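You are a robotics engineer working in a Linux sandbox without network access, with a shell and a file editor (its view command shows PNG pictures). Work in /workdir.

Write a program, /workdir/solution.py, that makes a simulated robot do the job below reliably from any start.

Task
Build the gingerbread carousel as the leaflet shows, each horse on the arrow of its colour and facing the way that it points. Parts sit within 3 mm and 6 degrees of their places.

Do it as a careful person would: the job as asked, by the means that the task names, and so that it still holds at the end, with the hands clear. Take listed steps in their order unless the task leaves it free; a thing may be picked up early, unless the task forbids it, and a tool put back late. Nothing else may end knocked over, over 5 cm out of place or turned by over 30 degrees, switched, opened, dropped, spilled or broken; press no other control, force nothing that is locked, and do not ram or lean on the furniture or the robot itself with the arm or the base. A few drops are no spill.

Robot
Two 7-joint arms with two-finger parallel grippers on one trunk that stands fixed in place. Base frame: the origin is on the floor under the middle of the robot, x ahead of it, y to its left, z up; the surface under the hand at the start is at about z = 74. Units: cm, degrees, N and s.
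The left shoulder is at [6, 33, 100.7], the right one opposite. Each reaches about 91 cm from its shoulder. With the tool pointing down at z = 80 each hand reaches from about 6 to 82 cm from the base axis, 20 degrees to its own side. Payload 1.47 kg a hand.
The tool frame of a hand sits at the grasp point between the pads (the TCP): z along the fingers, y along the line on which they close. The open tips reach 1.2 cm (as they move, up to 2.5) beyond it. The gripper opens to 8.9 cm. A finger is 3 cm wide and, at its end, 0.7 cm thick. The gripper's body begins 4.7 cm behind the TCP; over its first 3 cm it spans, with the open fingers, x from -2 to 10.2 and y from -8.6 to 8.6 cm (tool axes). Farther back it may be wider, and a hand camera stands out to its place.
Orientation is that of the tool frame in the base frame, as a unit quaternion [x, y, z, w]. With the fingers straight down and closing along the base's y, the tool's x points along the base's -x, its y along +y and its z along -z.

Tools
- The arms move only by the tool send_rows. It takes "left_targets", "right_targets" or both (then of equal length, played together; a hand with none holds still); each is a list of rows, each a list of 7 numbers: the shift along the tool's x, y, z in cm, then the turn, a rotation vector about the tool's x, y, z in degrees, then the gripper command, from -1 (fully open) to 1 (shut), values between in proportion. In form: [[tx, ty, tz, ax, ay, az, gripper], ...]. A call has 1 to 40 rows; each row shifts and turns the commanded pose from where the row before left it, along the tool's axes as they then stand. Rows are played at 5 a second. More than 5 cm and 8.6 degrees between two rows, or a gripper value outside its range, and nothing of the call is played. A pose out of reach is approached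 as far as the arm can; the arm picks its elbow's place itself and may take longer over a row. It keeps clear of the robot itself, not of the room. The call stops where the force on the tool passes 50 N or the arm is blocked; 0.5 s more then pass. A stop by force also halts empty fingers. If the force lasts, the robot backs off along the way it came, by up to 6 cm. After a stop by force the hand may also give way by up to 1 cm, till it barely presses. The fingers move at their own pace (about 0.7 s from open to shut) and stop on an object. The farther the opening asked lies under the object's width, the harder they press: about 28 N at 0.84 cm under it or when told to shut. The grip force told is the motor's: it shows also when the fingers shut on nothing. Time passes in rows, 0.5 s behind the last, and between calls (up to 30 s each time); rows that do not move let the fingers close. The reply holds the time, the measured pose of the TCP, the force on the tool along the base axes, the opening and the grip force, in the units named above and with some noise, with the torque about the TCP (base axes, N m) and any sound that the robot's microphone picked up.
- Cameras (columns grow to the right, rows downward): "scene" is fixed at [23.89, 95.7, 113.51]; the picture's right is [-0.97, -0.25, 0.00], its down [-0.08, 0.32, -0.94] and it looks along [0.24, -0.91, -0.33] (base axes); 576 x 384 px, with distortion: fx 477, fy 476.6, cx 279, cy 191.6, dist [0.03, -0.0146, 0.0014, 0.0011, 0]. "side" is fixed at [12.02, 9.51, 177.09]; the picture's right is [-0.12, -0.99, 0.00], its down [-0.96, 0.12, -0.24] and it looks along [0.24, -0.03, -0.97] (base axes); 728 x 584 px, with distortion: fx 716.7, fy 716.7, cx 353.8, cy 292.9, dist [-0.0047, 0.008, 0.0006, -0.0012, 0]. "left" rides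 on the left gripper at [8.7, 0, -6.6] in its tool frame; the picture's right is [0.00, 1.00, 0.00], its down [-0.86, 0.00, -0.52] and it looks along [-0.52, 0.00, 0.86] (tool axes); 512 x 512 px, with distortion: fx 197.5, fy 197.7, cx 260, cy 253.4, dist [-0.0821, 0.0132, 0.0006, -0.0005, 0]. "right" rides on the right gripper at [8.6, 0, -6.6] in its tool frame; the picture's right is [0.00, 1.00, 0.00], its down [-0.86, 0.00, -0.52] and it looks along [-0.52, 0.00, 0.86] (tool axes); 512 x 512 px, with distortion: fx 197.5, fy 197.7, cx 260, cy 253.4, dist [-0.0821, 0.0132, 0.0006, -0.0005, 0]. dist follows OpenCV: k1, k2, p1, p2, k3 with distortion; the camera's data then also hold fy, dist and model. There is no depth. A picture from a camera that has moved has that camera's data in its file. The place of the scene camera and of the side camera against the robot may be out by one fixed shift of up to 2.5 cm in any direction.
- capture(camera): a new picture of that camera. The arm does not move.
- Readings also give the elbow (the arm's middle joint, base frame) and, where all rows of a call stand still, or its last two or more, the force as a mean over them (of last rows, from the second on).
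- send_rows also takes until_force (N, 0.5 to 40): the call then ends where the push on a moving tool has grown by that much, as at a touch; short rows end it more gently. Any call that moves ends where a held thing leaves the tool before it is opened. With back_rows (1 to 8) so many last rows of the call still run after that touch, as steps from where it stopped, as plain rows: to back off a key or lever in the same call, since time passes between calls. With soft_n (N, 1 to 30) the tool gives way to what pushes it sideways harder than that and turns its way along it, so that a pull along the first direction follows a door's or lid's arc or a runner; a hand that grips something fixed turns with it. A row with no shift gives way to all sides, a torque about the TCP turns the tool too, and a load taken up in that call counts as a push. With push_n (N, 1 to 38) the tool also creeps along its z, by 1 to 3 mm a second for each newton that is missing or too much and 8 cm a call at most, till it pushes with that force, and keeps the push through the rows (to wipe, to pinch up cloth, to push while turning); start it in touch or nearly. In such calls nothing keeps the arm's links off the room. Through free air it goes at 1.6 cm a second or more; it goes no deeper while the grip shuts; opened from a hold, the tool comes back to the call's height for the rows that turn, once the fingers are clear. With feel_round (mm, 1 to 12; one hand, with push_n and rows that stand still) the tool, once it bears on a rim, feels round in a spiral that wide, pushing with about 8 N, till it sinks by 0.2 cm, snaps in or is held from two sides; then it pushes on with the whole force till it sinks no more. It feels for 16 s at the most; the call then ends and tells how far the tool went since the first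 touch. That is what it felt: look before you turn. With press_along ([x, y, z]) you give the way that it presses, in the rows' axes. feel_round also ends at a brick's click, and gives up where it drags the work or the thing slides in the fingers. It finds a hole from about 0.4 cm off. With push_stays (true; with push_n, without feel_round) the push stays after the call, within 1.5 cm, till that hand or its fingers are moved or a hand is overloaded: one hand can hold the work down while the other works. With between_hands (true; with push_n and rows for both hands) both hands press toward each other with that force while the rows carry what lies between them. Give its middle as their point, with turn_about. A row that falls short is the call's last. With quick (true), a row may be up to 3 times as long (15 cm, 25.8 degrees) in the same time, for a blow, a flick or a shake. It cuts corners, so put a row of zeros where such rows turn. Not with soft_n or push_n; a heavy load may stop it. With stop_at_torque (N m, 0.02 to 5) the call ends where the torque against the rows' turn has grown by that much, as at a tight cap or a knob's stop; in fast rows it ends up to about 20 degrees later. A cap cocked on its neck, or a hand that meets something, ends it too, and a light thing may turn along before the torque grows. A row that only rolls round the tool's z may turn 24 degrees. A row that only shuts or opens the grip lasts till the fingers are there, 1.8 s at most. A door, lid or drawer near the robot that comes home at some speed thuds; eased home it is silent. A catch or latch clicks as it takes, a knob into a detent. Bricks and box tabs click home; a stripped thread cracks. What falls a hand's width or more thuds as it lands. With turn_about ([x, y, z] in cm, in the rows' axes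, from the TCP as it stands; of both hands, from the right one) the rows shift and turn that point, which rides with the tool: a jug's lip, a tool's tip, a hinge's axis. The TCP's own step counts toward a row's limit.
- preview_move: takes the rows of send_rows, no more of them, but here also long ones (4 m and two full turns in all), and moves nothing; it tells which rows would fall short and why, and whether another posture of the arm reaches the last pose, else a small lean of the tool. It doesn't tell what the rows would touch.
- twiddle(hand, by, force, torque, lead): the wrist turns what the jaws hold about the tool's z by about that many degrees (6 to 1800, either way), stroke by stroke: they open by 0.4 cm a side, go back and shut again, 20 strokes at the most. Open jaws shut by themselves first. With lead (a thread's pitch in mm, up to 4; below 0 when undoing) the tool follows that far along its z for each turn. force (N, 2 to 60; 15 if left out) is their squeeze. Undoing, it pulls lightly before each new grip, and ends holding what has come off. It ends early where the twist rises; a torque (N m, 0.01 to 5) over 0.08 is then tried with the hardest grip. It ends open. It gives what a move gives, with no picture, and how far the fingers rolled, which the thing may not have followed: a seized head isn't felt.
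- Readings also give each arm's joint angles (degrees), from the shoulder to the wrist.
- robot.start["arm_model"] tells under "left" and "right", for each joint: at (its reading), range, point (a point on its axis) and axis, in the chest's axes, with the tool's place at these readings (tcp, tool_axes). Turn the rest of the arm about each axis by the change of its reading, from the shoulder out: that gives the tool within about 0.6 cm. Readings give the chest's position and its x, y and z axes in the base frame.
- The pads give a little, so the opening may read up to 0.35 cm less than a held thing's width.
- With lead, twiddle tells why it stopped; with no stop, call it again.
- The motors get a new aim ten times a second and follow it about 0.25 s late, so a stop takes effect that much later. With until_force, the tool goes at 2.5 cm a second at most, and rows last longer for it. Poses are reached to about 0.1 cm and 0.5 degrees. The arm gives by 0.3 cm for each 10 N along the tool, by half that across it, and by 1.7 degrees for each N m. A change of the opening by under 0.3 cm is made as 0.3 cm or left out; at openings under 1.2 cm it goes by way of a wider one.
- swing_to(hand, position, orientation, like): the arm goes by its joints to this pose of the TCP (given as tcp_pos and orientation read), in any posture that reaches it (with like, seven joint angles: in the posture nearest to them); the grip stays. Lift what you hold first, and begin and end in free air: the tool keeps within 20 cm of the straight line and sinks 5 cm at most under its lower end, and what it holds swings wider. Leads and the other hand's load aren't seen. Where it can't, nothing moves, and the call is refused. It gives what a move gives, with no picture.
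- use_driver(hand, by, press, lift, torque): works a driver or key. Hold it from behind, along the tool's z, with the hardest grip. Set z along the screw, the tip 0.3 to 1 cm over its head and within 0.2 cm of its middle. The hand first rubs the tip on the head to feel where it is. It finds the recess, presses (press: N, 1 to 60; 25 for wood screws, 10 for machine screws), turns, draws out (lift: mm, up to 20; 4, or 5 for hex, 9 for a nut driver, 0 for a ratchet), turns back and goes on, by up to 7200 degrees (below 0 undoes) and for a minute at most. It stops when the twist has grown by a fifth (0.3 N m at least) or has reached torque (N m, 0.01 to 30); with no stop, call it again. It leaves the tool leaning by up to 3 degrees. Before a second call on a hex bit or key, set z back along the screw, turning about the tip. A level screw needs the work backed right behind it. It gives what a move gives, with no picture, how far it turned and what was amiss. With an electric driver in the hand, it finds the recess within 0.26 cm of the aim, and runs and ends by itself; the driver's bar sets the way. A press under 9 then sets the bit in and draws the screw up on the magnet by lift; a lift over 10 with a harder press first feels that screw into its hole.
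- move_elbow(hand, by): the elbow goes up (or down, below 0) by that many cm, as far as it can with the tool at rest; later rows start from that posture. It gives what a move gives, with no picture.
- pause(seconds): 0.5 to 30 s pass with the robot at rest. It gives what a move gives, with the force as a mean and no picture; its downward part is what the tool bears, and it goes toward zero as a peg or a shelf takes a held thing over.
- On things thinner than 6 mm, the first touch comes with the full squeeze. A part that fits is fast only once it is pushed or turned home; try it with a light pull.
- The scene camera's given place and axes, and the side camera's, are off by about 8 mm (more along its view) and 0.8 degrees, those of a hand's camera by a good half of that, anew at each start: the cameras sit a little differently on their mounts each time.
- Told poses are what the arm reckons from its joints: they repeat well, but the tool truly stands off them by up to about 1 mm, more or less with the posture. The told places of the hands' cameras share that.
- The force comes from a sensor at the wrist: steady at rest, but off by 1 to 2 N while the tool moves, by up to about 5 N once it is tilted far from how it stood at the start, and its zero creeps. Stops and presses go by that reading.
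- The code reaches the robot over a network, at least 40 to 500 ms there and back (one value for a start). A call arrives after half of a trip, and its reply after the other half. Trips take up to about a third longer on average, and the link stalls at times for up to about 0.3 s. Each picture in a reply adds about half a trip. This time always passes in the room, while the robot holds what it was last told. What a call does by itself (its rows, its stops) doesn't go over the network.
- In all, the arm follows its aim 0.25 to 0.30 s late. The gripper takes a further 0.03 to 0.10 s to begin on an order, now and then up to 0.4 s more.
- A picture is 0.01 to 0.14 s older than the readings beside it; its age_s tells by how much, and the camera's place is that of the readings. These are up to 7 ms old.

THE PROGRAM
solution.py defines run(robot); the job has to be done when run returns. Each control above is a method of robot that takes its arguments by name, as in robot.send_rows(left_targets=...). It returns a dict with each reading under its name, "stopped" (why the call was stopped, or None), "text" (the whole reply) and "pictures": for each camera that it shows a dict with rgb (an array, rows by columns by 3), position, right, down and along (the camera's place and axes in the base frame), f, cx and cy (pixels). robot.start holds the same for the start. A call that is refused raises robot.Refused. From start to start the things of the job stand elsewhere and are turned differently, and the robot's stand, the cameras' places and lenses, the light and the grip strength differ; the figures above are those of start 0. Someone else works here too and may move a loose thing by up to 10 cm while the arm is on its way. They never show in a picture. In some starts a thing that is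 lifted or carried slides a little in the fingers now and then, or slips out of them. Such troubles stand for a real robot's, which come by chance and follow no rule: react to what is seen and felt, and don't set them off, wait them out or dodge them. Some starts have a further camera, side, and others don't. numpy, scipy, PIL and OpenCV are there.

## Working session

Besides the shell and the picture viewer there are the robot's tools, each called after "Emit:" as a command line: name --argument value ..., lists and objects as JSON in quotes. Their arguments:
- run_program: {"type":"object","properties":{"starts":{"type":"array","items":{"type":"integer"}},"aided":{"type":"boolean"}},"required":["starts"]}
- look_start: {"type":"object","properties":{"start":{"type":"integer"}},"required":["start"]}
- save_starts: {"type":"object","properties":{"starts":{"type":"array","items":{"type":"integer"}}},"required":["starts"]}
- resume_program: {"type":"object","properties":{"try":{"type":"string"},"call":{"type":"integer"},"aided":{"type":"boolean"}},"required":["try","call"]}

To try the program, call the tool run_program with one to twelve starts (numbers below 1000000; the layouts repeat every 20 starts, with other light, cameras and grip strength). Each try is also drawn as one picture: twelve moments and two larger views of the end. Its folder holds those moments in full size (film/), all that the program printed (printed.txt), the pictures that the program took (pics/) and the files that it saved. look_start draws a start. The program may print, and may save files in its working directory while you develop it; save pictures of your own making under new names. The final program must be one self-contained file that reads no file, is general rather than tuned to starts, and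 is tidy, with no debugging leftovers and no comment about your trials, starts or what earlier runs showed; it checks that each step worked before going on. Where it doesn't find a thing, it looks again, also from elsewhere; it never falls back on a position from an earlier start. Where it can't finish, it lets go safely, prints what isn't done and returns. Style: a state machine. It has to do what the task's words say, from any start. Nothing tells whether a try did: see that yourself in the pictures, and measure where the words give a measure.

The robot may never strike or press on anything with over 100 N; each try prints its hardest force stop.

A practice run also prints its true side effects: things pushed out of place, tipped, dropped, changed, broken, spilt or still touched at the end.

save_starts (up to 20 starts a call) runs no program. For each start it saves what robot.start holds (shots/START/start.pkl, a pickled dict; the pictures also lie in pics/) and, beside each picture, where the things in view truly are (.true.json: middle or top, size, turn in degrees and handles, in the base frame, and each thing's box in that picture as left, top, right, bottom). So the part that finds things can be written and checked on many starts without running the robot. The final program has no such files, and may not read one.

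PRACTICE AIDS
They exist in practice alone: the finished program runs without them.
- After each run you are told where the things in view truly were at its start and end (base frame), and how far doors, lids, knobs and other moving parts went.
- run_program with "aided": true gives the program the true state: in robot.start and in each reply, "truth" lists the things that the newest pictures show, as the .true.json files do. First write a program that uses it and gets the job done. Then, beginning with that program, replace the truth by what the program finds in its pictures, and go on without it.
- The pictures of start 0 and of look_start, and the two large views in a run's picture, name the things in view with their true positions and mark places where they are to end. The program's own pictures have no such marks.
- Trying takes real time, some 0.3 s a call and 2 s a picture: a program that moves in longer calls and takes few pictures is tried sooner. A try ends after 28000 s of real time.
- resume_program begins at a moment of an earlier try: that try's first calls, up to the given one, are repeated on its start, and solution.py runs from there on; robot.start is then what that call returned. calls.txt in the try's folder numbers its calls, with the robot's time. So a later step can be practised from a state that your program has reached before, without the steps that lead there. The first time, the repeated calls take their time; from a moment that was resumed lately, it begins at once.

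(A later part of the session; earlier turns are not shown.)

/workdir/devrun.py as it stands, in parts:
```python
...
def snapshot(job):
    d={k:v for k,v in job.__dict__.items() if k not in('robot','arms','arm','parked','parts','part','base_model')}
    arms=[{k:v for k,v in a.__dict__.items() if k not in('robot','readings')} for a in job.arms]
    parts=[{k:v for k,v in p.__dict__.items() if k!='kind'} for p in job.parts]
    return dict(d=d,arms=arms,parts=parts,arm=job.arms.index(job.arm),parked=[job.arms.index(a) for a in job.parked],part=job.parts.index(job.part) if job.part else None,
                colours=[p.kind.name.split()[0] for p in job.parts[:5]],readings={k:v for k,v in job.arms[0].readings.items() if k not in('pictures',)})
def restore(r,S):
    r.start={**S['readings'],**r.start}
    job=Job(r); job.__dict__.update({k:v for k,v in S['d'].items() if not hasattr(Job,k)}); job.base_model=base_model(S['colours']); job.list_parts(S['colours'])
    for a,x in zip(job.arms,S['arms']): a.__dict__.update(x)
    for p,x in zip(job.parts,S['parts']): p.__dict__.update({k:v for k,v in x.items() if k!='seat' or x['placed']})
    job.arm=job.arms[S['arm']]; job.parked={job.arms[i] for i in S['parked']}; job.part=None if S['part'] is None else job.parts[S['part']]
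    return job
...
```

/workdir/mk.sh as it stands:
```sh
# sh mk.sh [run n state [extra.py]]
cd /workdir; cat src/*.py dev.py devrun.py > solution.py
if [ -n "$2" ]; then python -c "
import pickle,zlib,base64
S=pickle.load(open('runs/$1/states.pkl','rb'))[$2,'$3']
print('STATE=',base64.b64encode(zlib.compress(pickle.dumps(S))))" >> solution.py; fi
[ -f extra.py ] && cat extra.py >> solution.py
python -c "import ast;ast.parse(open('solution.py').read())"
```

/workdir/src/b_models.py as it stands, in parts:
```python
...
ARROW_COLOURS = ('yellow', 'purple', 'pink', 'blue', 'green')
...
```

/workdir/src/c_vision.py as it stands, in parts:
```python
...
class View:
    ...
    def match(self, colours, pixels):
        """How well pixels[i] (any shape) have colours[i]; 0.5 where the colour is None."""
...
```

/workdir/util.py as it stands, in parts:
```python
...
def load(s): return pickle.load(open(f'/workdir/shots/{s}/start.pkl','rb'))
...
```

```bash
cd /workdir; cat src/a_head.py src/b_models.py src/d_motion.py
```

```text
"""Builds the gingerbread carousel.

Each hand camera is first calibrated on the carousel's base. Every part is then found by its
colours, measured by fitting a solid model to the edges in the pictures, gripped lightly, measured
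again in the fingers and lowered into its seat under a force guard. Units: cm, degrees, N.
"""
from collections import namedtuple

import cv2
import numpy as np
from scipy.ndimage import gaussian_filter1d, map_coordinates
from scipy.optimize import least_squares
from scipy.spatial import ConvexHull
from scipy.spatial.transform import Rotation


# ---------------------------------------------------------------------------------- geometry

def pose(place=(0, 0, 0), rotation=None):
    """A 4 x 4 rigid transform."""
    T = np.eye(4)
    T[:3, 3] = place
    if rotation is not None:
        T[:3, :3] = rotation.as_matrix()
    return T


def turn(axes, *angles):
    return pose(rotation=Rotation.from_euler(axes, angles if len(angles) > 1 else angles[0], degrees=True))


def upright(place, yaw=0.0):
    return pose(place) @ turn('z', yaw)


def pointing_down(place, yaw, pitch=0.0, roll=0.0):
    """A tool pose with the fingers down and the camera's side toward yaw."""
    return upright(place, yaw) @ turn('XYX', 180, -pitch, roll)


def step(six):
    """The transform of a shift (cm) and a rotation vector (degrees)."""
    return pose(six[:3], Rotation.from_rotvec(six[3:], degrees=True))


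def unstep(T):
    return np.r_[T[:3, 3], Rotation.from_matrix(T[:3, :3]).as_rotvec(degrees=True)]


def inverse(T):
    return np.linalg.inv(T)


def apply(T, points):
    return np.asarray(points, float) @ T[:3, :3].T + T[:3, 3]


def shifted(T, by):
    return pose(by) @ T


def raised(T, by):
    return shifted(T, (0, 0, by))


def yaw_of(T):
    return np.degrees(np.arctan2(T[1, 0], T[0, 0]))


def tilt_of(T):
    return np.degrees(np.arccos(min(1.0, abs(T[2, 2]))))


def wrap(angle):
    return (angle + 180) % 360 - 180


def apart(A, B):
    """The level distance between two poses."""
    return np.linalg.norm(A[:2, 3] - B[:2, 3])


def unit(vectors):
    return vectors / np.linalg.norm(vectors, axis=-1, keepdims=True)


def lattice(*axes):
    return np.stack(np.meshgrid(*axes, indexing='ij'), -1).reshape(-1, len(axes))


def span(reach, pitch):
    count = int(round(reach / pitch))
    return np.arange(-count, count + 1) * pitch


class Solid:
    """A convex piece of a model. Its colour may be None (any); a mute piece only hides others."""

    def __init__(self, colour, points, mute=False):
        hull = ConvexHull(points)
        facet, corner = np.nonzero(hull.neighbors > np.arange(len(hull.neighbors))[:, None])
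        self.colour, self.mute = colour, mute
        self.points = hull.points[hull.vertices]
        self.centre = self.points.mean(0)
        self.radius = np.linalg.norm(self.points - self.centre, axis=1).max()
        self.facets = hull.equations
        self.planes = np.unique(hull.equations.round(6), axis=0)
        self.sides = np.c_[facet, hull.neighbors[facet, corner]]
        self.ends = hull.points[hull.simplices[facet[:, None], (corner[:, None] + [1, 2]) % 3]]

    def outline(self, eye, spacing):
        """Points along the silhouette seen from eye, and the outward directions across the view."""
        facing = self.facets[:, :3] @ eye + self.facets[:, 3] > 0
        ends = self.ends[facing[self.sides[:, 0]] != facing[self.sides[:, 1]]]
        if not len(ends):
            return np.zeros((0, 3)), np.zeros((0, 3))
        across = np.cross(ends[:, 1] - ends[:, 0], unit(ends.mean(1) - eye))
        lengths = np.linalg.norm(across, axis=1)
        total = np.cumsum(lengths)
        marks = np.arange(spacing / 2, total[-1], spacing)
        which = np.searchsorted(total, marks)
        share = ((total[which] - marks) / lengths[which])[:, None]
        points = ends[which, 0] * share + ends[which, 1] * (1 - share)
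        outward = unit(across[which])
        return points, outward * np.sign(np.sum(outward * (points - self.centre), 1))[:, None]

    def ranges(self, eye, rays):
        """How far each ray from eye runs till it meets the piece (inf if it misses)."""
        ranges = np.full(len(rays), np.inf)
        near = np.linalg.norm(np.cross(rays, self.centre - eye), axis=1) < self.radius
        slope = rays[near] @ self.planes[:, :3].T + 1e-12
        crossing = -(self.planes[:, :3] @ eye + self.planes[:, 3]) / slope
        enter = np.where(slope < 0, crossing, 0).max(1, initial=0)
        leave = np.where(slope > 0, crossing, np.inf).min(1)
        ranges[near] = np.where(enter < leave, enter, np.inf)
        return ranges


def lathe(profile, at=(0, 0), sides=32):
    """The corners of a body of revolution with the given (radius, height) profile."""
    angles = (np.arange(sides) + 0.5) * 2 * np.pi / sides
    return [(at[0] + r * np.cos(a), at[1] + r * np.sin(a), z) for r, z in profile for a in angles]


def disc(radius, low, high, at=(0, 0), sides=32):
    return lathe([(radius, low), (radius, high)], at, sides)


def slab(outline, thickness):
    """The corners of an upright plate with the given (x, z) outline."""
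    return [(x, y, z) for x, z in outline for y in (-thickness / 2, thickness / 2)]


def box(xs, ys, zs):
    return lattice(xs, ys, zs)


# ---------------------------------------------------------------------------- the kit's parts

ARROW_COLOURS = ('yellow', 'purple', 'pink', 'blue', 'green')
HOLES = [turn('z', 72 * k) @ pose((7.8, 0, 0)) for k in range(5)]
SLOTS = [turn('z', 72 * k + 36) @ upright((6.4, 0, 0), 90) for k in range(5)]


def base_model(colours):
    """The base, with its origin in the middle of its top."""
    model = [Solid('brown', disc(9.4, -1.5, 0), mute=True), Solid(None, disc(1.84, 0, 0.002))]
    for hole, slot, colour in zip(HOLES, SLOTS, colours):
        head = [(x, y, z) for x, y in ((1.8, -1.5), (1.8, 1.5), (3.22, 0)) for z in (0, 0.066)]
        model += [Solid('dark', disc(0.52, 0, 0.002, hole[:2, 3], 16)),
                  Solid(colour, apply(slot, box((-1.92, 1.8), (-1.11, 1.11), (0, 0.066)))),
                  Solid(colour, apply(slot, head)),
                  Solid('dark', apply(slot, box((-1.53, 1.53), (-0.43, 0.43), (0.066, 0.068))))]
    return model


def horse_model(colour):
    """A horse that faces +x, with its origin under the middle of its foot."""
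    dough = [
        [(-1.3, 0), (1.3, 0), (1.48, 0.2), (1.48, 1.93), (-1.48, 1.93), (-1.48, 0.2)],
        [(-1.46, 1.93), (-0.95, 1.93), (-0.76, 3.0), (-1.43, 2.73)],
        [(-1.43, 2.73), (-0.76, 3.0), (-1.83, 3.53)],
        [(0.61, 1.93), (1.22, 1.93), (1.22, 3.0), (0.61, 3.0)],
        [(1.75, 2.43), (2.02, 2.55), (1.88, 3.5), (1.55, 3.7), (1.55, 3.03)],
        [(-0.76, 3.0), (-0.1, 2.88), (1.55, 3.03), (1.55, 4.24), (-1.52, 4.24), (-1.83, 3.53)],
        [(-2.5, 3.0), (-2.35, 2.96), (-1.83, 3.53), (-1.52, 4.24), (-2.11, 4.38), (-2.5, 3.66)],
        [(0.47, 4.24), (1.55, 4.24), (1.88, 5.57), (1.73, 6.0), (1.48, 5.8), (0.8, 5.2)],
        [(1.55, 4.65), (2.36, 4.26), (2.51, 4.6), (2.25, 5.12), (1.88, 5.57), (1.5, 5.2)]]
    icing = [[(-1.11, 4.4), (0.45, 4.38), (0.43, 4.26), (-1.1, 4.26)],
             [(-1.1, 4.26), (0.43, 4.26), (0.3, 3.48), (-0.4, 3.15), (-1.01, 3.46)],
             [(0.45, 4.55), (0.8, 4.48), (1.07, 5.03), (0.72, 5.43)],
             [(1.07, 5.03), (1.55, 5.46), (1.42, 5.85), (0.72, 5.43)]]
    return [Solid('brown', slab(part, 0.8)) for part in dough] + [Solid(colour, slab(part, 0.9)) for part in icing]


def star_model():
    """The star in the x-z plane, with its origin at the end of its pin."""
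    corners = [((0.83 if k % 2 else 1.67) * np.sin(k * np.pi / 5), 3.6 + (0.83 if k % 2 else 1.67) * np.cos(k * np.pi / 5))
               for k in range(10)]
    rays = [[corners[k - 1], corners[k], corners[k + 1], (0, 3.6)] for k in range(0, 10, 2)]
    return [Solid('yellow', slab(ray, 0.8)) for ray in rays] + [Solid(None, lathe([(0.13, 0), (0.26, 0.15), (0.26, 2.8)], sides=12))]


def piping(start, end):
    """A line of white icing on the roof, between two (radius, angle) places."""
    a, b = (radius * np.array([np.cos(np.radians(angle)), np.sin(np.radians(angle))]) for radius, angle in (start, end))
    side = 0.1 * unit(b - a)[::-1] * [1, -1]
    return Solid('white', [(*corner, z) for corner in (a - side, a + side, b - side, b + side) for z in (0.85, 0.99)])


def roof_model():
    """The roof, with its origin in the middle of its underside."""
    model = [Solid('brown', disc(9.5, 0, 0.85, sides=72)), Solid('brown', disc(2.0, 0.85, 2.45)), Solid(None, disc(0.7, 2.45, 2.452))]
    model += [Solid(None, disc(0.65, 0.85, 0.852, hole[:2, 3], 20)) for hole in HOLES]
    model += [piping((3.0, angle), (6.18, angle)) for angle in range(0, 360, 72)]
    return model + [piping((9.21, angle), (8.9, angle + half)) for angle in range(0, 360, 18) for half in (-9, 9)]


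def column_model():
    model = [Solid('tan', lathe([(1.68, 0), (1.8, 0.15), (1.8, 2.55)]))]
    for ring in 2.68 + 1.53 * np.arange(5):
        model += [Solid('white', disc(1.91, ring - 0.125, ring + 0.125)), Solid('tan', disc(1.8, ring + 0.125, min(ring + 1.405, 9.6)))]
    return model + [Solid('tan', lathe([(0.55, 9.6), (0.55, 10.3), (0.3, 10.8)], sides=16))]


def stripe_patch(start, first):
    """An eighth of a turn of a stick's red spiral, which rises by 4.5 cm a turn from the angle start."""
    return Solid('red', [apply(turn('z', start + angle), (0.503, 0, np.clip(angle / 80 + side, 0.15, 11.45)))
                         for angle in first + np.array([0, 22.5, 45]) for side in (-0.38, 0.38)])


STICK = [Solid('candy', lathe([(0.35, 0), (0.5, 0.15), (0.5, 11.45), (0.35, 11.6)], sides=16))]
STRIPED_STICK = STICK + [stripe_patch(start, first) for start in (0, 180) for first in np.arange(11.25, 900, 45)]
GUMDROP = [Solid('green', lathe([(1.11, 0), (1.11, 1.2), (0.87, 1.85), (0.4, 2.14), (0.05, 2.19)]))]
CONE = [Solid('tan', lathe([(2.6, 0), (2.6, 1.5), (2.43, 2.2), (0.7, 5.6)])), Solid('dark', disc(0.28, 5.6, 5.602, sides=12))]
STAR, ROOF, COLUMN = star_model(), roof_model(), column_model()

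# Plainer shapes for the search, in the colours that the parts blur to from afar.
PLAIN_STICK = [Solid('striped', disc(0.49, 0, 11.6, sides=12))]
PLAIN_COLUMN = [Solid('wafer', disc(1.85, 0, 9.6))]
PLAIN_ROOF = [Solid('brown', disc(8.9, 0.75, 0.85)), Solid('brown', disc(2.0, 0.85, 2.45))]
PLAIN_ROOF += [Solid('white', disc(0.65, 0.85, 0.852, hole[:2, 3], 12)) for hole in HOLES]


def finger_reach(opening):
    """How far the fingertips lie beyond the TCP."""
    return float(np.interp(opening, [1, 4, 7, 8.9], [2.5, 2.3, 1.85, 1.2]))


def hand_model(opening):
    """The gripper and its camera in the tool frame."""
    tip, half = finger_reach(opening), opening / 2
    model = [box((-3, 3.4), (-5.8, 5.8), (-20, -5.2)), box((-6, -3), (-2, 2), (-14, -7.3))]
    for side in (-1, 1):
        link = [(half + 0.2, tip - 4), (half + 1.5, tip - 4), (5.8 + 0.32 * opening, tip - 6.5), (5.8, -5.5), (1.2, -5.5)]
        model += [box((-1.52, 1.52), (side * half, side * (half + 0.72)), (tip - 3.9, tip)),
                  box((-0.95, 0.95), (side * half, side * (half + 1.45)), (tip - 4.2, tip - 0.8)),
                  [(x, side * y, z) for x in (-1.35, 1.35) for y, z in link]]
    return [Solid('dark', points) for points in model]


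# ------------------------------------------------------------------------------------ motion

FULL_OPENING = 8.9
CAMERA = np.array([8.7, 0, -6.6])       # in the tool frame


# A grip: the opening on the way down, the thing's greatest and least width, how much less is asked, and the least force.
Jaws = namedtuple('Jaws', 'clear widest narrowest under force')


class Mishap(Exception):
    """The job can't be finished."""


def joint_chain(model, angles):
    """The elbow's place and the tool's pose, in the chest's frame, at these joint angles."""
    axes = unit(np.array(model['axis'], float))
    turns = Rotation.from_rotvec(axes * (np.asarray(angles) - model['at'])[:, None], degrees=True).as_matrix()
    R, shift, joints = np.eye(3), np.zeros(3), []
    for point, joint_turn in zip(np.array(model['point'], float), turns):
        joints.append(R @ point + shift)
        shift, R = shift + R @ (point - joint_turn @ point), R @ joint_turn
    return joints[3], R @ model['tcp'] + shift, R @ np.array(model['tool_axes']).T


class Arm:
    """One arm with its gripper and camera. readings is shared by both arms."""

    def __init__(self, robot, side, readings):
        self.robot, self.side, self.readings = robot, side, readings
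        self.sign = 1 if side == 'left' else -1
        self.model = robot.start['arm_model'][side]
        self.chest = np.array(readings['chest position'], float)
        self.shoulder = pose(self.chest + self.model['point'][1])
        self.mount, self.cast = np.eye(4), None
        self.offset, self.eye_offset = np.zeros(3), np.zeros(3)     # what the told places of the TCP and the camera lack
        self.aim = self.tool
        self.asked = FULL_OPENING

    @property
    def tool(self):
        return pose(self.readings[self.side + '_tcp_pos'] + self.offset, Rotation.from_quat(self.readings[self.side + '_orientation']))

    @property
    def opening(self):
        return self.readings[self.side + '_opening']

    @property
    def squeeze(self):
        return self.readings[self.side + '_grip_force']

    @property
    def force(self):
        return np.array(self.readings[self.side + '_force'])

    def heading(self, T):
        offset = T[:2, 3] - self.shoulder[:2, 3]
        return np.degrees(np.arctan2(offset[1], offset[0]))

    def note(self, reply):
        """Keeps a reply's readings. True if its move ran to the end."""
        self.readings.update(reply)
        if 'heard: crash' in reply['text']:
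            raise Mishap('something broke')
        miss = unstep(inverse(self.aim) @ self.tool)
        if reply['stopped'] or np.linalg.norm(miss[:3]) > 0.6 or np.linalg.norm(miss[3:]) > 2.5:
            self.aim = self.tool
            return False
        return True

    def posture(self, goal):
        """Joint angles for the pose, with the elbow up and no farther out than the shoulder."""
        heading = self.heading(goal)
        usual = np.array([-self.sign * heading, 0, 0, 115, 0, 65, -self.sign * np.clip(wrap(heading - yaw_of(goal)), -165, 165)])
        low, high = np.array(self.model['range'], float).T + [[3], [-3]]
        low[0], high[0] = -85, 85

        def errors(angles):
            elbow, place, axes = joint_chain(self.model, angles)
            twist = Rotation.from_matrix(goal[:3, :3].T @ axes).as_rotvec()
            outward = max(0, self.sign * (elbow[1] - self.model['point'][1][1]) + 3) if self.side == 'right' else 0
            return np.r_[place + self.chest - goal[:3, 3], 30 * twist, 0.002 * (angles - usual)[[0, 2]], 0.15 * outward]

        return least_squares(errors, np.clip(usual, low + 1, high - 1), bounds=(low, high)).x

    def farthest(self, height):
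        """How far from the shoulder the TCP can stand at this height with the fingers down."""
        return 7.6 + np.sqrt(max(63 ** 2 - (height + 24.7 - self.shoulder[2, 3]) ** 2, 0))

    def within_reach(self, T):
        """T, or the nearest place at its height that the arm reaches."""
        way, reach = (T - self.shoulder)[:3, 3] * [1, 1, 0], apart(T, self.shoulder)
        return shifted(T, way * (np.clip(reach, 22, self.farthest(T[2, 3])) / reach - 1))

    def level_way(self, start, goal, pace):
        """Legs from start to goal on which the wrist turns the way that keeps it within its range."""
        first, last = (self.heading(T) + wrap(yaw_of(T) - self.heading(T)) for T in (start, goal))
        return [(pointing_down((start[:3, 3] + goal[:3, 3]) / 2, (first + last) / 2), pace), (goal, pace)]

    def swing(self, goal):
        """Goes through free air, by the joints if the robot finds a way."""
        try:
            reply = self.robot.swing_to(hand=self.side, position=(goal[:3, 3] - self.offset).tolist(), like=self.posture(goal).tolist(),
                                        orientation=Rotation.from_matrix(goal[:3, :3]).as_quat().tolist())
        except self.robot.Refused:
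            return self.move(*self.level_way(self.aim, goal, 3))
        self.aim = goal
        return self.note(reply)

    def move(self, *legs, **guards):
        """Goes along straight lines and settles; each leg is a (pose, cm per row) pair. True if nothing stopped it."""
        rows, jaws = [], 1 - 2 * self.asked / FULL_OPENING
        for goal, pace in legs:
            start = self.aim
            shift, twist = goal[:3, 3] - start[:3, 3], unstep(inverse(start) @ goal)[3:]
            count = int(np.ceil(max(np.linalg.norm(shift) / pace, np.linalg.norm(twist) / 8, 1)))
            for k in range(count):
                axes = (start @ step(np.r_[0, 0, 0, twist * k / count]))[:3, :3]
                rows.append([*(axes.T @ shift / count), *(twist / count), jaws])
            self.aim = goal
        return self.send(rows + [[0] * 6 + [jaws]], **guards)

    def send(self, rows, **guards):
        for first in range(0, len(rows), 40):
            reply = self.robot.send_rows(**{self.side + '_targets': np.array(rows[first:first + 40]).tolist()}, **guards)
            if reply['stopped']:
                break
        return self.note(reply)

    def grip(self, *openings):
        """Takes the jaws to these openings, one after the other."""
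        self.asked = openings[-1]
        self.send([[0] * 6 + [1 - 2 * opening / FULL_OPENING] for opening in openings])

    def pinch(self, jaws):
        """Shuts lightly on a brittle thing. False if nothing is there.

        The jaws press hard once they are asked for a millimetre less than a rigid thing's width. Short
        of that their force varies from one shutting to the next, so they try till it is enough.
        """
        width = jaws.widest
        self.grip(width + 0.02)
        for attempt in range(12):
            if self.squeeze >= jaws.force * (1 if attempt < 8 else 0.6):
                return True
            if self.squeeze > 0.6:
                width = max(width, self.opening - 0.03)
            else:
                width = max(jaws.narrowest, min(width, self.opening + 0.01))
            self.grip(width + 0.5, width - jaws.under)
        return False

    def look(self):
        view = View(self.robot.capture(camera=self.side)['pictures'][self.side], self.mount, self.eye_offset, self.cast)
        view.tool, view.open_rows = self.tool, 0.6 * len(view.rgb)
        view.others = [(hand_model(self.opening), view.tool)]
        return view

    def adopt(self, views, mount, shift):
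        """Takes on a calibration, and makes the told places of the TCP agree with those of the camera."""
        terms = np.vstack([np.c_[view.tool[:3, :3], np.eye(3)] for view in views] + [np.c_[np.zeros((3, 3)), 0.3 * np.eye(3)]])
        gaps = np.concatenate([view.told[:3, 3] - view.tool[:3, 3] for view in views] + [np.zeros(3)])
        self.mount, self.cast = mount, np.median([view.cast for view in views], axis=0)
        self.eye_offset, self.offset = shift, shift + np.linalg.lstsq(terms, gaps, rcond=None)[0][3:]
        self.aim = shifted(self.aim, self.offset)

    def lower(self, goal, pace, force):
        """Goes down to goal under a force guard. False if something holds the tool back.

        The guard may also trip in free air, so one stop that leaves no load behind doesn't count.
        """
        unloaded, height = self.force[2], np.inf
        while True:
            arrived = self.move((goal, pace), until_force=force)
            if self.force[2] - unloaded > 0.7 * force:
                return False
            if arrived or self.tool[2, 3] < goal[2, 3] + 0.12:
                return True
            if height - self.tool[2, 3] < 0.15:
                return False
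            height = self.tool[2, 3]
```

```bash
cd /workdir; cat src/c_vision.py; cat lib.py; cat tr.sh
```

```text
# ------------------------------------------------------------------------------------ vision

# Hue (middle, half width) and the least and greatest saturation of each colour.
COLOURS = {
    'brown': (22, 8, 0.52, 1.1), 'tan': (35, 6, 0.49, 0.8), 'wafer': (34, 6, 0.25, 0.8), 'yellow': (52, 12, 0.40, 1.1),
    'green': (125, 35, 0.27, 1.1), 'blue': (213, 25, 0.30, 1.1), 'purple': (275, 28, 0.25, 1.1),
    'pink': (333, 20, 0.25, 0.66), 'red': (0, 13, 0.40, 1.1), 'white': (0, 360, -1, 0.25),
}


def ramp(values, width):
    return np.clip(0.5 + values / width, 0, 1)


def colour_cast(rgb):
    """The tint that the camera gives to white, from the palest of the picture's bright places."""
    pixels = cv2.resize(rgb[:300], None, fx=0.25, fy=0.25, interpolation=cv2.INTER_AREA).reshape(-1, 3) + 1
    value = pixels.max(1)
    pixels = pixels[(value >= min(np.percentile(value, 40), 200)) & (value < 255)]
    paleness = pixels.min(1) / pixels.max(1)
    pixels = pixels[paleness >= np.percentile(paleness, 75)]
    return np.median(pixels / pixels.mean(1, keepdims=True), axis=0)


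class View:
    """One picture. mount is the camera's true pose against the one that the robot tells."""

    def __init__(self, picture, mount=np.eye(4), offset=(0, 0, 0), cast=None):
        axes = np.c_[picture['right'], picture['down'], picture['along']]
        self.told = pose(np.add(picture['position'], offset), Rotation.from_matrix(axes))
        self.pose = self.told @ mount
        self.focal = np.array([picture['f'], picture.get('fy', picture['f'])])
        self.middle = np.array([picture['cx'], picture['cy']])
        self.distortion = picture.get('dist', np.zeros(5))
        rgb = np.asarray(picture['rgb'], np.float32)
        self.cast = colour_cast(rgb) if cast is None else cast
        self.rgb = (rgb / self.cast * 215 / np.percentile(rgb.max(2), 88)).astype(np.float32)
        self.masks, self.others, self.open_rows = {}, [], len(self.rgb)

    @property
    def eye(self):
        return self.pose[:3, 3]

    def project(self, points):
        local = (points - self.eye) @ self.pose[:3, :3]
        x, y = np.moveaxis(local[..., :2] / np.maximum(local[..., 2:], 1e-3), -1, 0)
        k1, k2, p1, p2, k3 = self.distortion
        r = np.minimum(x * x + y * y, 5.0)
        gain = 1 + r * (k1 + r * (k2 + r * k3))
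        bent = np.stack([x * gain + 2 * p1 * x * y + p2 * (r + 2 * x * x),
                         y * gain + 2 * p2 * x * y + p1 * (r + 2 * y * y)], -1)
        return bent * self.focal + self.middle

    def shows(self, pixels, margin=4):
        return np.all((pixels > margin) & (pixels < np.array(self.rgb.shape[1::-1]) - 1 - margin), -1)

    def mask(self, colour):
        """How well each pixel has the colour, from 0 to 1."""
        if colour not in self.masks:
            hsv = cv2.cvtColor(cv2.GaussianBlur(self.rgb, (0, 0), 0.6) / 255, cv2.COLOR_RGB2HSV)
            hue, saturation, value = np.moveaxis(hsv, -1, 0)
            if colour == 'dark':
                mask = ramp(0.27 - value, 0.2)
            elif colour == 'striped':
                red, green, blue = np.moveaxis(cv2.GaussianBlur(self.rgb, (0, 0), 1.2) + 25, -1, 0)
                mask = ramp(np.log(red * blue / green ** 2) - 0.06, 0.08) * ramp(red / blue - 1.05, 0.1) * ramp(25 - abs(wrap(hue)), 10)
            elif colour == 'candy':
                mask = np.maximum(self.mask('red'), self.mask('white'))
            else:
                middle, half, least, most = COLOURS[colour]
                mask = (ramp(half - abs(wrap(hue - middle)), 0.5 * half) * ramp(saturation - least, 0.12)
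                        * ramp(most - saturation, 0.12) * ramp(value - (0.25 if colour == 'white' else 0.08), 0.08))
            self.masks[colour] = mask.astype(np.float32)
        return self.masks[colour]

    def match(self, colours, pixels):
        """How well pixels[i] (any shape) have colours[i]; 0.5 where the colour is None."""
        result = np.full(pixels.shape[:-1], 0.5)
        for colour in set(colours) - {None}:
            rows = colours == colour
            result[rows] = sample(self.mask(colour), pixels[rows])
        return result


def sample(image, pixels):
    return map_coordinates(image, [pixels[..., 1], pixels[..., 0]], order=1)


def first_hit(model, eye, rays):
    """For each ray, the index of the first piece of the model that it meets (-1: none), and how far."""
    ranges = np.array([piece.ranges(eye, rays) for piece in model] + [np.full(len(rays), 1e6)])
    index = ranges.argmin(0)
    return np.where(index == len(model), -1, index), ranges.min(0)


class Contour:
    """The edges of a model that a view should show, in the model's frame.

    others lists further (model, pose) pairs that may stand in the way.
    """

    def __init__(self, view, model, T, others=(), spacing=1.5):
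        eye = apply(inverse(T), view.eye)
        self.view, self.pixel = view, np.linalg.norm(eye - model[0].centre) / view.focal[0]
        lines = [(i, *piece.outline(eye, spacing * self.pixel)) for i, piece in enumerate(model) if not piece.mute]
        owner = np.concatenate([np.full(len(points), i) for i, points, _ in lines])
        points, outward = (np.vstack([line[k] for line in lines]) for k in (1, 2))
        colours = np.array([piece.colour for piece in model] + ['none'], object)
        depth = np.linalg.norm(points - eye, axis=1)
        inner, _ = first_hit(model, eye, unit(points - 0.7 * self.pixel * outward - eye))
        keep = (inner == owner) & view.shows(view.project(apply(T, points)))
        probes = unit(points + 0.7 * self.pixel * outward - eye)
        outer, outer_depth = first_hit(model, eye, probes)
        keep &= (colours[outer] != colours[owner]) & (outer_depth > depth - 1.0)
        for other, U in [*others, *view.others]:
            for side in (-2, 2):
                rays = unit(apply(inverse(U) @ T, points + side * self.pixel * outward) - apply(inverse(U), view.eye))
                keep &= first_hit(other, apply(inverse(U), view.eye), rays)[1] > depth - 0.3
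        self.points, self.outward, self.colours = points[keep], outward[keep], colours[owner][keep]

    def contrast(self, poses, margin=1.5):
        """For each pose, the sum over the edges of how much more of their colour lies inside than outside."""
        sides = self.points[:, None] + np.array([-1, 1])[:, None] * margin * self.pixel * self.outward[:, None]
        world = np.einsum('nsj,pij->nspi', sides, poses[:, :3, :3]) + poses[:, :3, 3]
        match = self.view.match(self.colours, self.view.project(world))
        return (match[:, 0] - match[:, 1]).sum(0)

    def seek(self, T, reach):
        """Finds the picture's edge near each point, within reach pixels along the normal."""
        view = self.view
        start = view.project(apply(T, self.points))
        tangent = np.cross(self.outward, unit(self.points - apply(inverse(T), view.eye)))
        along = unit(view.project(apply(T, self.points + 0.01 * tangent)) - start)
        self.normal = along[:, ::-1] * [1, -1]
        self.normal *= np.sign(np.sum(self.normal * (view.project(apply(T, self.points + 0.01 * self.outward)) - start), 1))[:, None]
        offsets = span(reach + 2, 0.25)
        line = start[:, None] + offsets[:, None] * self.normal[:, None]
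        strip = line[:, :, None] + np.array([-0.8, 0, 0.8])[:, None] * along[:, None, None]
        rgb = np.stack([sample(view.rgb[..., c], strip) for c in range(3)], -1)
        across = gaussian_filter1d(rgb.mean(2), 2.4, axis=1, order=1, mode='nearest') * 4
        sideways = gaussian_filter1d(rgb[:, :, 2] - rgb[:, :, 0], 2.4, axis=1, mode='nearest') / 1.6
        strength = np.linalg.norm(across, axis=2)
        match = view.match(self.colours, line)
        merit = (strength - np.linalg.norm(sideways, axis=2))[:, 6:-6]
        merit *= (0.3 + match[:, :-12]) * (1.3 - match[:, 12:]) * np.exp(-0.5 * (offsets[6:-6] / (reach + 0.5)) ** 2)
        before, peak, after = strength[:, 5:-7], strength[:, 6:-6], strength[:, 7:-5]
        merit *= (peak >= before) & (peak >= after)
        best = np.arange(len(merit)), merit.argmax(1)
        a, b, c = before[best], peak[best], after[best]
        offset = offsets[6:-6][best[1]] + 0.25 * np.clip((a - c) / (2 * (a - 2 * b + c) - 1e-9), -1, 1)
        self.found = start + offset[:, None] * self.normal
        self.weight = np.clip(merit[best] / 8, 0, 1) * (b > 3)

    def errors(self, T):
        return np.sum((self.view.project(apply(T, self.points)) - self.found) * self.normal, 1)


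class Fit:
    """A pose of a model, refined till its edges lie on those of the views.

    slack says how far (cm, degrees) the truth may lie from the guess, along and about the axes of
    pivot (the model's own if left out); 0 holds a freedom fixed. met is the number of the
    model's edge points that were met, and support their share.
    """
    NOISE, SWELL = 0.6, 0.04    # the scatter of edges (pixels), and how much too fat or thin (cm) a model may be

    def __init__(self, views, model, guess, slack, others=(), pivot=None, reaches=(3, 2, 1.5)):
        pivot = guess if pivot is None else pivot
        slack, change, rest = np.r_[slack, self.SWELL], np.zeros(7), inverse(pivot) @ guess
        free = np.flatnonzero(slack)
        for reach in reaches:
            contours = [Contour(view, model, pivot @ step(change[:6]) @ rest, others) for view in views]
            for contour in contours:
                contour.seek(pivot @ step(change[:6]) @ rest, reach)
            weight = np.concatenate([contour.weight for contour in contours])

            def errors(x):
                return np.concatenate([contour.errors(pivot @ step(x[:6]) @ rest) + x[6] / contour.pixel for contour in contours])

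            for scale in (reach / 2, reach / 3, reach / 4, reach / 4):
                error = errors(change)
                slope = np.array([errors(change + 0.01 * np.eye(7)[k]) - error for k in free]).T / 0.01
                trust = weight / (1 + (error / scale) ** 2) / self.NOISE ** 2
                information = slope.T @ (slope * trust[:, None]) + np.diag(slack[free] ** -2)
                change[free] -= np.linalg.solve(information, slope.T @ (trust * error) + change[free] / slack[free] ** 2)
        self.pose, self.change, self.contours, self.count = pivot @ step(change[:6]) @ rest, change, contours, len(weight)
        self.spread = np.linalg.inv(information)[:-1, :-1]
        self.met = float(np.sum(np.sqrt(weight) * (abs(errors(change)) < 0.8)))
        self.support = self.met / max(self.count, 12)


def best_pose(views, model, guess, changes, others=(), pivot=None, margin=1.5):
    """Of the changes to guess, the one whose outline best parts the model's colours, and its score (1 at most)."""
    pivot = guess if pivot is None else pivot
    moves = np.tile(np.eye(4), (len(changes), 1, 1))
    moves[:, :3, :3], moves[:, :3, 3] = Rotation.from_rotvec(changes[:, 3:], degrees=True).as_matrix(), changes[:, :3]
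    poses = pivot @ moves @ inverse(pivot) @ guess
    contours = [Contour(view, model, guess, others, spacing=2.5) for view in views]
    scores = sum(contour.contrast(poses, margin) for contour in contours)
    return poses[scores.argmax()], float(scores.max() / max(10, sum(len(contour.points) for contour in contours)))


def level_changes(reach, pitch, yaws=(0,)):
    return lattice(span(reach, pitch), span(reach, pitch), [0], [0], [0], yaws)


GRID_X, GRID_Y = np.arange(12, 80, 0.4), np.arange(-70, 70, 0.4)


def likely_places(views, marks, height, spacing):
    """Places on the table, best first, where the views show a thing's marks.

    A mark is (colour, height over the thing's origin, radius of a ring, share of it in that colour);
    a share below 0 counts against the place.
    """
    total, seen = 0, 0
    for view in views:
        score, inside = 0, True
        for colour, z, radius, share in marks:
            pixels = view.project(lattice(GRID_X, GRID_Y, [height + z])).reshape(len(GRID_X), len(GRID_Y), 2)
            ring = abs(np.hypot(*np.meshgrid(*[span(radius + 0.8, 0.4)] * 2)) - radius) < 0.25 + 0.11 * radius
            score += np.minimum(cv2.filter2D(sample(view.mask(colour), pixels), -1, ring / ring.sum()) / share, 1.5)
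            inside &= view.shows(pixels) & (pixels[..., 1] < view.open_rows)
        total, seen = total + inside * np.minimum(score / sum(mark[3] > 0 for mark in marks), 1.2), seen + inside
    score = cv2.GaussianBlur(total / (seen + 0.3), (0, 0), 0.7)
    places = []
    while score.max() > 0.25 and len(places) < 14:
        i, j = np.unravel_index(score.argmax(), score.shape)
        places.append(np.array([GRID_X[i], GRID_Y[j], height]))
        score[np.hypot(GRID_X[:, None] - GRID_X[i], GRID_Y - GRID_Y[j]) < spacing] = 0
    return places


def arrow_ring(view, place):
    """How far (cm) the arrows round a place are from an even ring, the base's pose, and their colours in order.

    The base's x axis runs through the first hole after the green arrow.
    """
    ground = lattice(span(10, 0.2), span(10, 0.2), [0])
    ground = place + ground[np.linalg.norm(ground, axis=1) < 10]
    weights = np.array([sample(view.mask(colour), view.project(ground)) > 0.7 for colour in ARROW_COLOURS])
    if weights.sum(1).min() < 40:
        return np.inf, None, None
    spots = np.array([np.median(ground[weight], axis=0) for weight in weights])
    centre = spots.mean(0)
    angles = np.degrees(np.arctan2(*(spots - centre).T[1::-1]))
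    order = np.argsort((angles - angles[ARROW_COLOURS.index('green')] - 1) % 360)
    offsets = angles[order] - 72 * np.arange(5) - 40
    base = upright(centre, offsets[0] + wrap(offsets - offsets[0]).mean())
    misses = [np.linalg.norm(apply(base @ slot, (0.45, 0, 0)) - spot) for slot, spot in zip(SLOTS, spots[order])]
    return np.mean(misses), base, [ARROW_COLOURS[k] for k in order]


def calibrate(views, base):
    """The camera's mount and the base's pose that explain where each view sees the base.

    Each view comes with the base's pose as fitted in that view alone.
    """
    def errors(x):
        mount, T = step(x[:6]), upright(x[6:9], x[9])
        rows = [x[:6] / [0.5, 0.5, 0.5, 0.5, 0.5, 0.5]]
        for view, fit in views:
            seen = view.told @ mount @ inverse(view.pose) @ fit.pose
            spread = fit.spread + np.diag([0.03] * 3 + [0.06] * 3) ** 2
            rows.append(np.linalg.solve(np.linalg.cholesky(spread), unstep(inverse(seen) @ T)))
        return np.concatenate(rows)

    result = least_squares(errors, np.r_[np.zeros(6), base[:3, 3], yaw_of(base)], loss='soft_l1', f_scale=2.0)
    return step(result.x[:6]), upright(result.x[6:9], result.x[9]), np.sqrt(np.mean(result.fun[6:] ** 2))


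import glob,pickle,sys,time
for _f in sorted(glob.glob('/workdir/src/*.py')): exec(compile(open(_f).read(),_f,'exec'))
from util import save,up,grid,load,truth
np.set_printoptions(precision=3,suppress=True,linewidth=200)
def log(r):
    L=pickle.load(open(f'/workdir/runs/{r}/log.pkl','rb'))
    for a,b in zip(L,L[1:]): b.setdefault('ctx',a.get('ctx'))
    return L
def show(fit,k=4,i=0,pad=14,size=None):
    c=fit.contours[i]; uv=c.view.project(apply(fit.pose,c.points))
    if not len(uv): return np.zeros((10,10,3),np.uint8)
    lo=np.maximum(uv.min(0)-pad,0).astype(int); hi=(uv.max(0)+pad).astype(int)
    if size: k=size/(hi-lo).max()
    im=up(c.view.rgb[lo[1]:hi[1],lo[0]:hi[0]].clip(0,255).astype(np.uint8),k)
    e=c.errors(fit.pose)
    for p,w,ee in zip(uv,c.weight,e):
        q=((p-lo+.5)*k-.5)
        cv2.circle(im,(int(round(q[0])),int(round(q[1]))),1,(0,255,0) if w>.2 and abs(ee)<.7 else (0,0,255) if w<=.2 else (255,0,255),-1)
    return im
def flat(view,T,w,h,res):
    u=(np.arange(int(w/res))-int(w/res)//2)*res; v=(np.arange(int(h/res))-int(h/res)//2)*res
    P=apply(T,np.stack(np.broadcast_arrays(u[None,:],-v[:,None],0*u[None,:]),-1))
    uv=view.project(P).astype(np.float32)
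    return cv2.remap(view.rgb,uv[...,0],uv[...,1],cv2.INTER_CUBIC).clip(0,255).astype(np.uint8)
def view_of(p):
    c=p['cam']; m=p['ctx']['mounts'][c]; v=View(p,m[0],m[1],m[2]); rd=p['read']
    v.tool=pose(rd[c+'_tcp_pos']+m[3],Rotation.from_quat(rd[c+'_orientation'])); v.others=[(hand_model(rd[c+'_opening']),v.tool)]; v.open_rows=307; return v
def drawn(p,names=None,size=420,pad=16,whole=False):
    v=view_of(p); fs=[f for f in p.get('fits',[]) if (names is None or f['name'] in names) and len(f['uv'])]
    if fs and not whole:
        uv=np.vstack([f['uv'] for f in fs]); lo=np.maximum(uv.min(0)-pad,0).astype(int); hi=np.minimum(uv.max(0)+pad,512).astype(int)
    else: lo,hi=np.array([0,0]),np.array([512,420])
    k=size/(hi-lo).max(); im=up((255*(v.rgb[lo[1]:hi[1],lo[0]:hi[0]]/240).clip(0,1)**.8).astype(np.uint8),k)
    for f in fs:
        for q,w,e in zip(f['uv'],f['w'],f['e']):
            q=(q-lo+.5)*k-.5; cv2.circle(im,(int(round(q[0])),int(round(q[1]))),1,(0,255,0) if w>.2 and abs(e)<.9 else (0,0,255) if w<=.2 else (255,0,255),-1)
    cv2.putText(im,f"{p['n']} {p['tag'][:14]}",(2,12),0,.45,(255,255,0)); return im
def byn(L): return {p['n']:p for p in L}
# sh tr.sh RUN FROM TO [width]
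awk -v a=${2:-0} -v b=${3:-99999} '/^#/{n=substr($1,2)+0} n>=a&&n<=b' runs/$1/trace.txt | sed -e 's/send_rows //; s/  */ /g; s/until_force/uf/; s/\[\([a-z_]*\) [a-z ]*\]/\1/; s/stopped in row \([0-9]*\) ([a-z ]*): the force on the tool changed.\{0,16\}/STOP\1 /' | cut -c1-${4:-150}
```

```bash
cd /workdir; tail -8 runs/025_start1/trace.txt | cut -c1-200; python -c "
import pickle
S=pickle.load(open('runs/022_start1/states.pkl','rb'))
print([k for k in S if 80<=k[0]<=95])
s=[S[k] for k in S if k[0]==87][0]
print(s['colours'],s['state'],s['part'])
for p in s['parts']: print({k:(v if not hasattr(v,'shape') else v[:3,3].round(2)) for k,v in p.items()})
"; grep "^==" runs/022_start1/trace.txt | cut -c1-120 | head -40
```

```text
  File "solution.py", line 342, in match
    result[rows] = sample(self.mask(colour), pixels[rows])
                          ~~~~~~~~~^^^^^^^^
  File "solution.py", line 331, in mask
    middle, half, least, most = COLOURS[colour]
                                ~~~~~~~^^^^^^^^
KeyError: 'cone'

[(83, 'sink'), (84, 'release'), (86, 'check'), (87, 'choose'), (87, 'approach'), (92, 'take')]
['column', 'roof', 'cone', 'star', 'yellow'] choose 1
{'seat': array([ 0. ,  0. , -1.6]), 'pose': None, 'placed': True, 'tries': 1}
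{'seat': array([-0.04,  0.02,  8.  ]), 'pose': None, 'placed': True, 'tries': 1}
{'seat': array([0.  , 0.  , 8.85]), 'pose': array([32.67, 27.21, 75.49]), 'placed': False, 'tries': 0}
{'seat': array([ 0.  ,  0.  , 12.99]), 'pose': array([ 37.12, -15.66,  76.91]), 'placed': False, 'tries': 0}
{'seat': array([ 5.18,  3.76, -1.6 ]), 'pose': array([ 51.61, -21.35,  76.1 ]), 'placed': False, 'tries': 0}
{'seat': array([-1.98,  6.09, -1.6 ]), 'pose': array([ 51.72, -26.57,  76.1 ]), 'placed': False, 'tries': 0}
{'seat': array([-6.4,  0. , -1.6]), 'pose': array([ 51.73, -31.78,  76.09]), 'placed': False, 'tries': 0}
{'seat': array([-1.98, -6.09, -1.6 ]), 'pose': array([ 51.62, -16.15,  76.1 ]), 'placed': False, 'tries': 0}
{'seat': array([ 5.18, -3.76, -1.6 ]), 'pose': array([ 51.85, -36.97,  76.1 ]), 'placed': False, 'tries': 0}
{'seat': array([ 2.41,  7.42, -1.6 ]), 'pose': array([ 37.17, -20.3 ,  76.9 ]), 'placed': False, 'tries': 0}
{'seat': array([-6.31,  4.58, -1.6 ]), 'pose': array([ 37.18, -24.91,  76.9 ]), 'placed': False, 'tries': 0}
{'seat': array([ 7.8,  0. , -1.6]), 'pose': array([ 37.25, -29.51,  76.9 ]), 'placed': False, 'tries': 0}
{'seat': array([-6.31, -4.58, -1.6 ]), 'pose': array([ 37.28, -34.11,  76.9 ]), 'placed': False, 'tries': 0}
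{'seat': array([ 2.41, -7.42, -1.6 ]), 'pose': array([ 37.38, -38.69,  76.9 ]), 'placed': False, 'tries': 0}
{'seat': array([7.8 , 0.  , 8.85]), 'pose': array([31.8 ,  1.21, 75.5 ]), 'placed': False, 'tries': 0}
{'seat': array([2.41, 7.42, 8.85]), 'pose': array([31.74,  6.41, 75.5 ]), 'placed': False, 'tries': 0}
{'seat': array([-6.31,  4.58,  8.85]), 'pose': array([31.79, -3.97, 75.51]), 'placed': False, 'tries': 0}
{'seat': array([-6.31, -4.58,  8.85]), 'pose': array([31.7 , 11.62, 75.5 ]), 'placed': False, 'tries': 0}
{'seat': array([ 2.41, -7.42,  8.85]), 'pose': array([31.83, -9.14, 75.5 ]), 'placed': False, 'tries': 0}
== find_base -> calibrate_cameras n 0 cpu 1.3 
== calibrate_cameras -> choose n 46 cpu 39.6 [('yellow horse', ([2.9, -22.8], -180)), ('purple horse', ([2.9, -28.0], 1)
== choose -> approach n 46 cpu 0.0 column left 331 316
== approach column -> take n 50 cpu 0.9 
== take column -> carry n 55 cpu 0.0  grasp [-0.037  0.     8.795] tilt 0.2
== carry column -> line_up n 57 cpu 0.0 
== line_up column -> enter n 58 cpu 0.6  grasp [ 0.008 -0.039  8.837] tilt 1.0
== enter column -> sink n 62 cpu 0.6 miss [-0.027  0.02  -0.556] grasp [-0.069 -0.046  8.848] tilt 0.9
== sink column -> release n 63 cpu 0.0 miss [-0.057  0.02  -1.596]
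== release column -> check n 65 cpu 0.0 
== check column -> choose n 66 cpu 0.6 
== choose column -> approach n 66 cpu 0.0 roof left 0 288
== approach roof -> take n 71 cpu 1.4 
== take roof -> carry n 74 cpu 0.0  grasp [-0.003  0.     3.324] tilt 0.1
== carry roof -> line_up n 76 cpu 0.0 
== line_up roof -> enter n 78 cpu 1.5  grasp [0.056 0.024 3.298] tilt 0.6
== enter roof -> sink n 83 cpu 1.5 miss [-0.067 -0.007 -0.602] grasp [0.036 0.044 3.28 ] tilt 0.6
== sink roof -> release n 84 cpu 0.0 miss [-0.037  0.003 -1.992]
== release roof -> check n 86 cpu 0.0 
== check roof -> choose n 87 cpu 0.5 
== choose roof -> approach n 87 cpu 0.0 cone left 345 330
== approach cone -> take n 92 cpu 0.6 
== take cone -> carry n 97 cpu 0.0  grasp [-0.077  0.     2.825] tilt 0.2
== carry cone -> line_up n 99 cpu 0.0 
== line_up cone -> enter n 100 cpu 0.9  grasp [-0.12   0.027  2.867] tilt 0.3
== enter cone -> sink n 105 cpu 0.7 miss [-0.042  0.108 -0.635] grasp [-0.201  0.039  2.911] tilt 0.9
== sink cone -> release n 106 cpu 0.0 miss [-0.092  0.048 -1.605]
== release cone -> check n 108 cpu 0.0 
== check cone -> choose n 109 cpu 0.6 
== choose cone -> approach n 111 cpu 0.0 star right 1 90
== approach star -> take n 115 cpu 0.6 
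== take star -> choose n 118 cpu 0.0 
== choose star -> approach n 118 cpu 0.0 star right 1 90
== approach star -> take n 123 cpu 0.7 
== take star -> choose n 126 cpu 0.0 
== choose star -> approach n 126 cpu 0.0 star right 0 90
== approach star -> take n 131 cpu 0.6 
== take star -> choose n 134 cpu 0.0 
== choose star -> approach n 134 cpu 0.0 star right 0 90
== approach star -> take n 139 cpu 0.6 
```

```bash
cd /workdir; python - <<'E'
s=open('devrun.py').read()
s=s.replace("""colours=[p.kind.name.split()[0] for p in job.parts[:5]],""","""colours=[p.kind.name.split()[0] for p in sorted((p for p in job.parts if 'horse' in p.kind.name),key=lambda p:np.arctan2(p.seat[1,3],p.seat[0,3])%(2*np.pi))],""")
s=s.replace("""    r.start={**S['readings'],**r.start}
""","""    r.start={**S['readings'],**r.start}
    if 'cone' in S['colours']: S['colours']=list(ARROW_COLOURS)
""")
s=s.replace("""    for p,x in zip(job.parts,S['parts']): p.__dict__.update""","""    match=[min(range(len(S['parts'])),key=lambda i:np.linalg.norm(S['parts'][i]['seat'][:3,3]-p.seat[:3,3])) for p in job.parts]
    if S['part'] is not None: S['part']=match.index(S['part'])
    for p,x in zip(job.parts,[S['parts'][i] for i in match]): p.__dict__.update""")
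open('devrun.py','w').write(s)
E
sh mk.sh 022_start1 87 choose; echo ok
```

```text
ok
```

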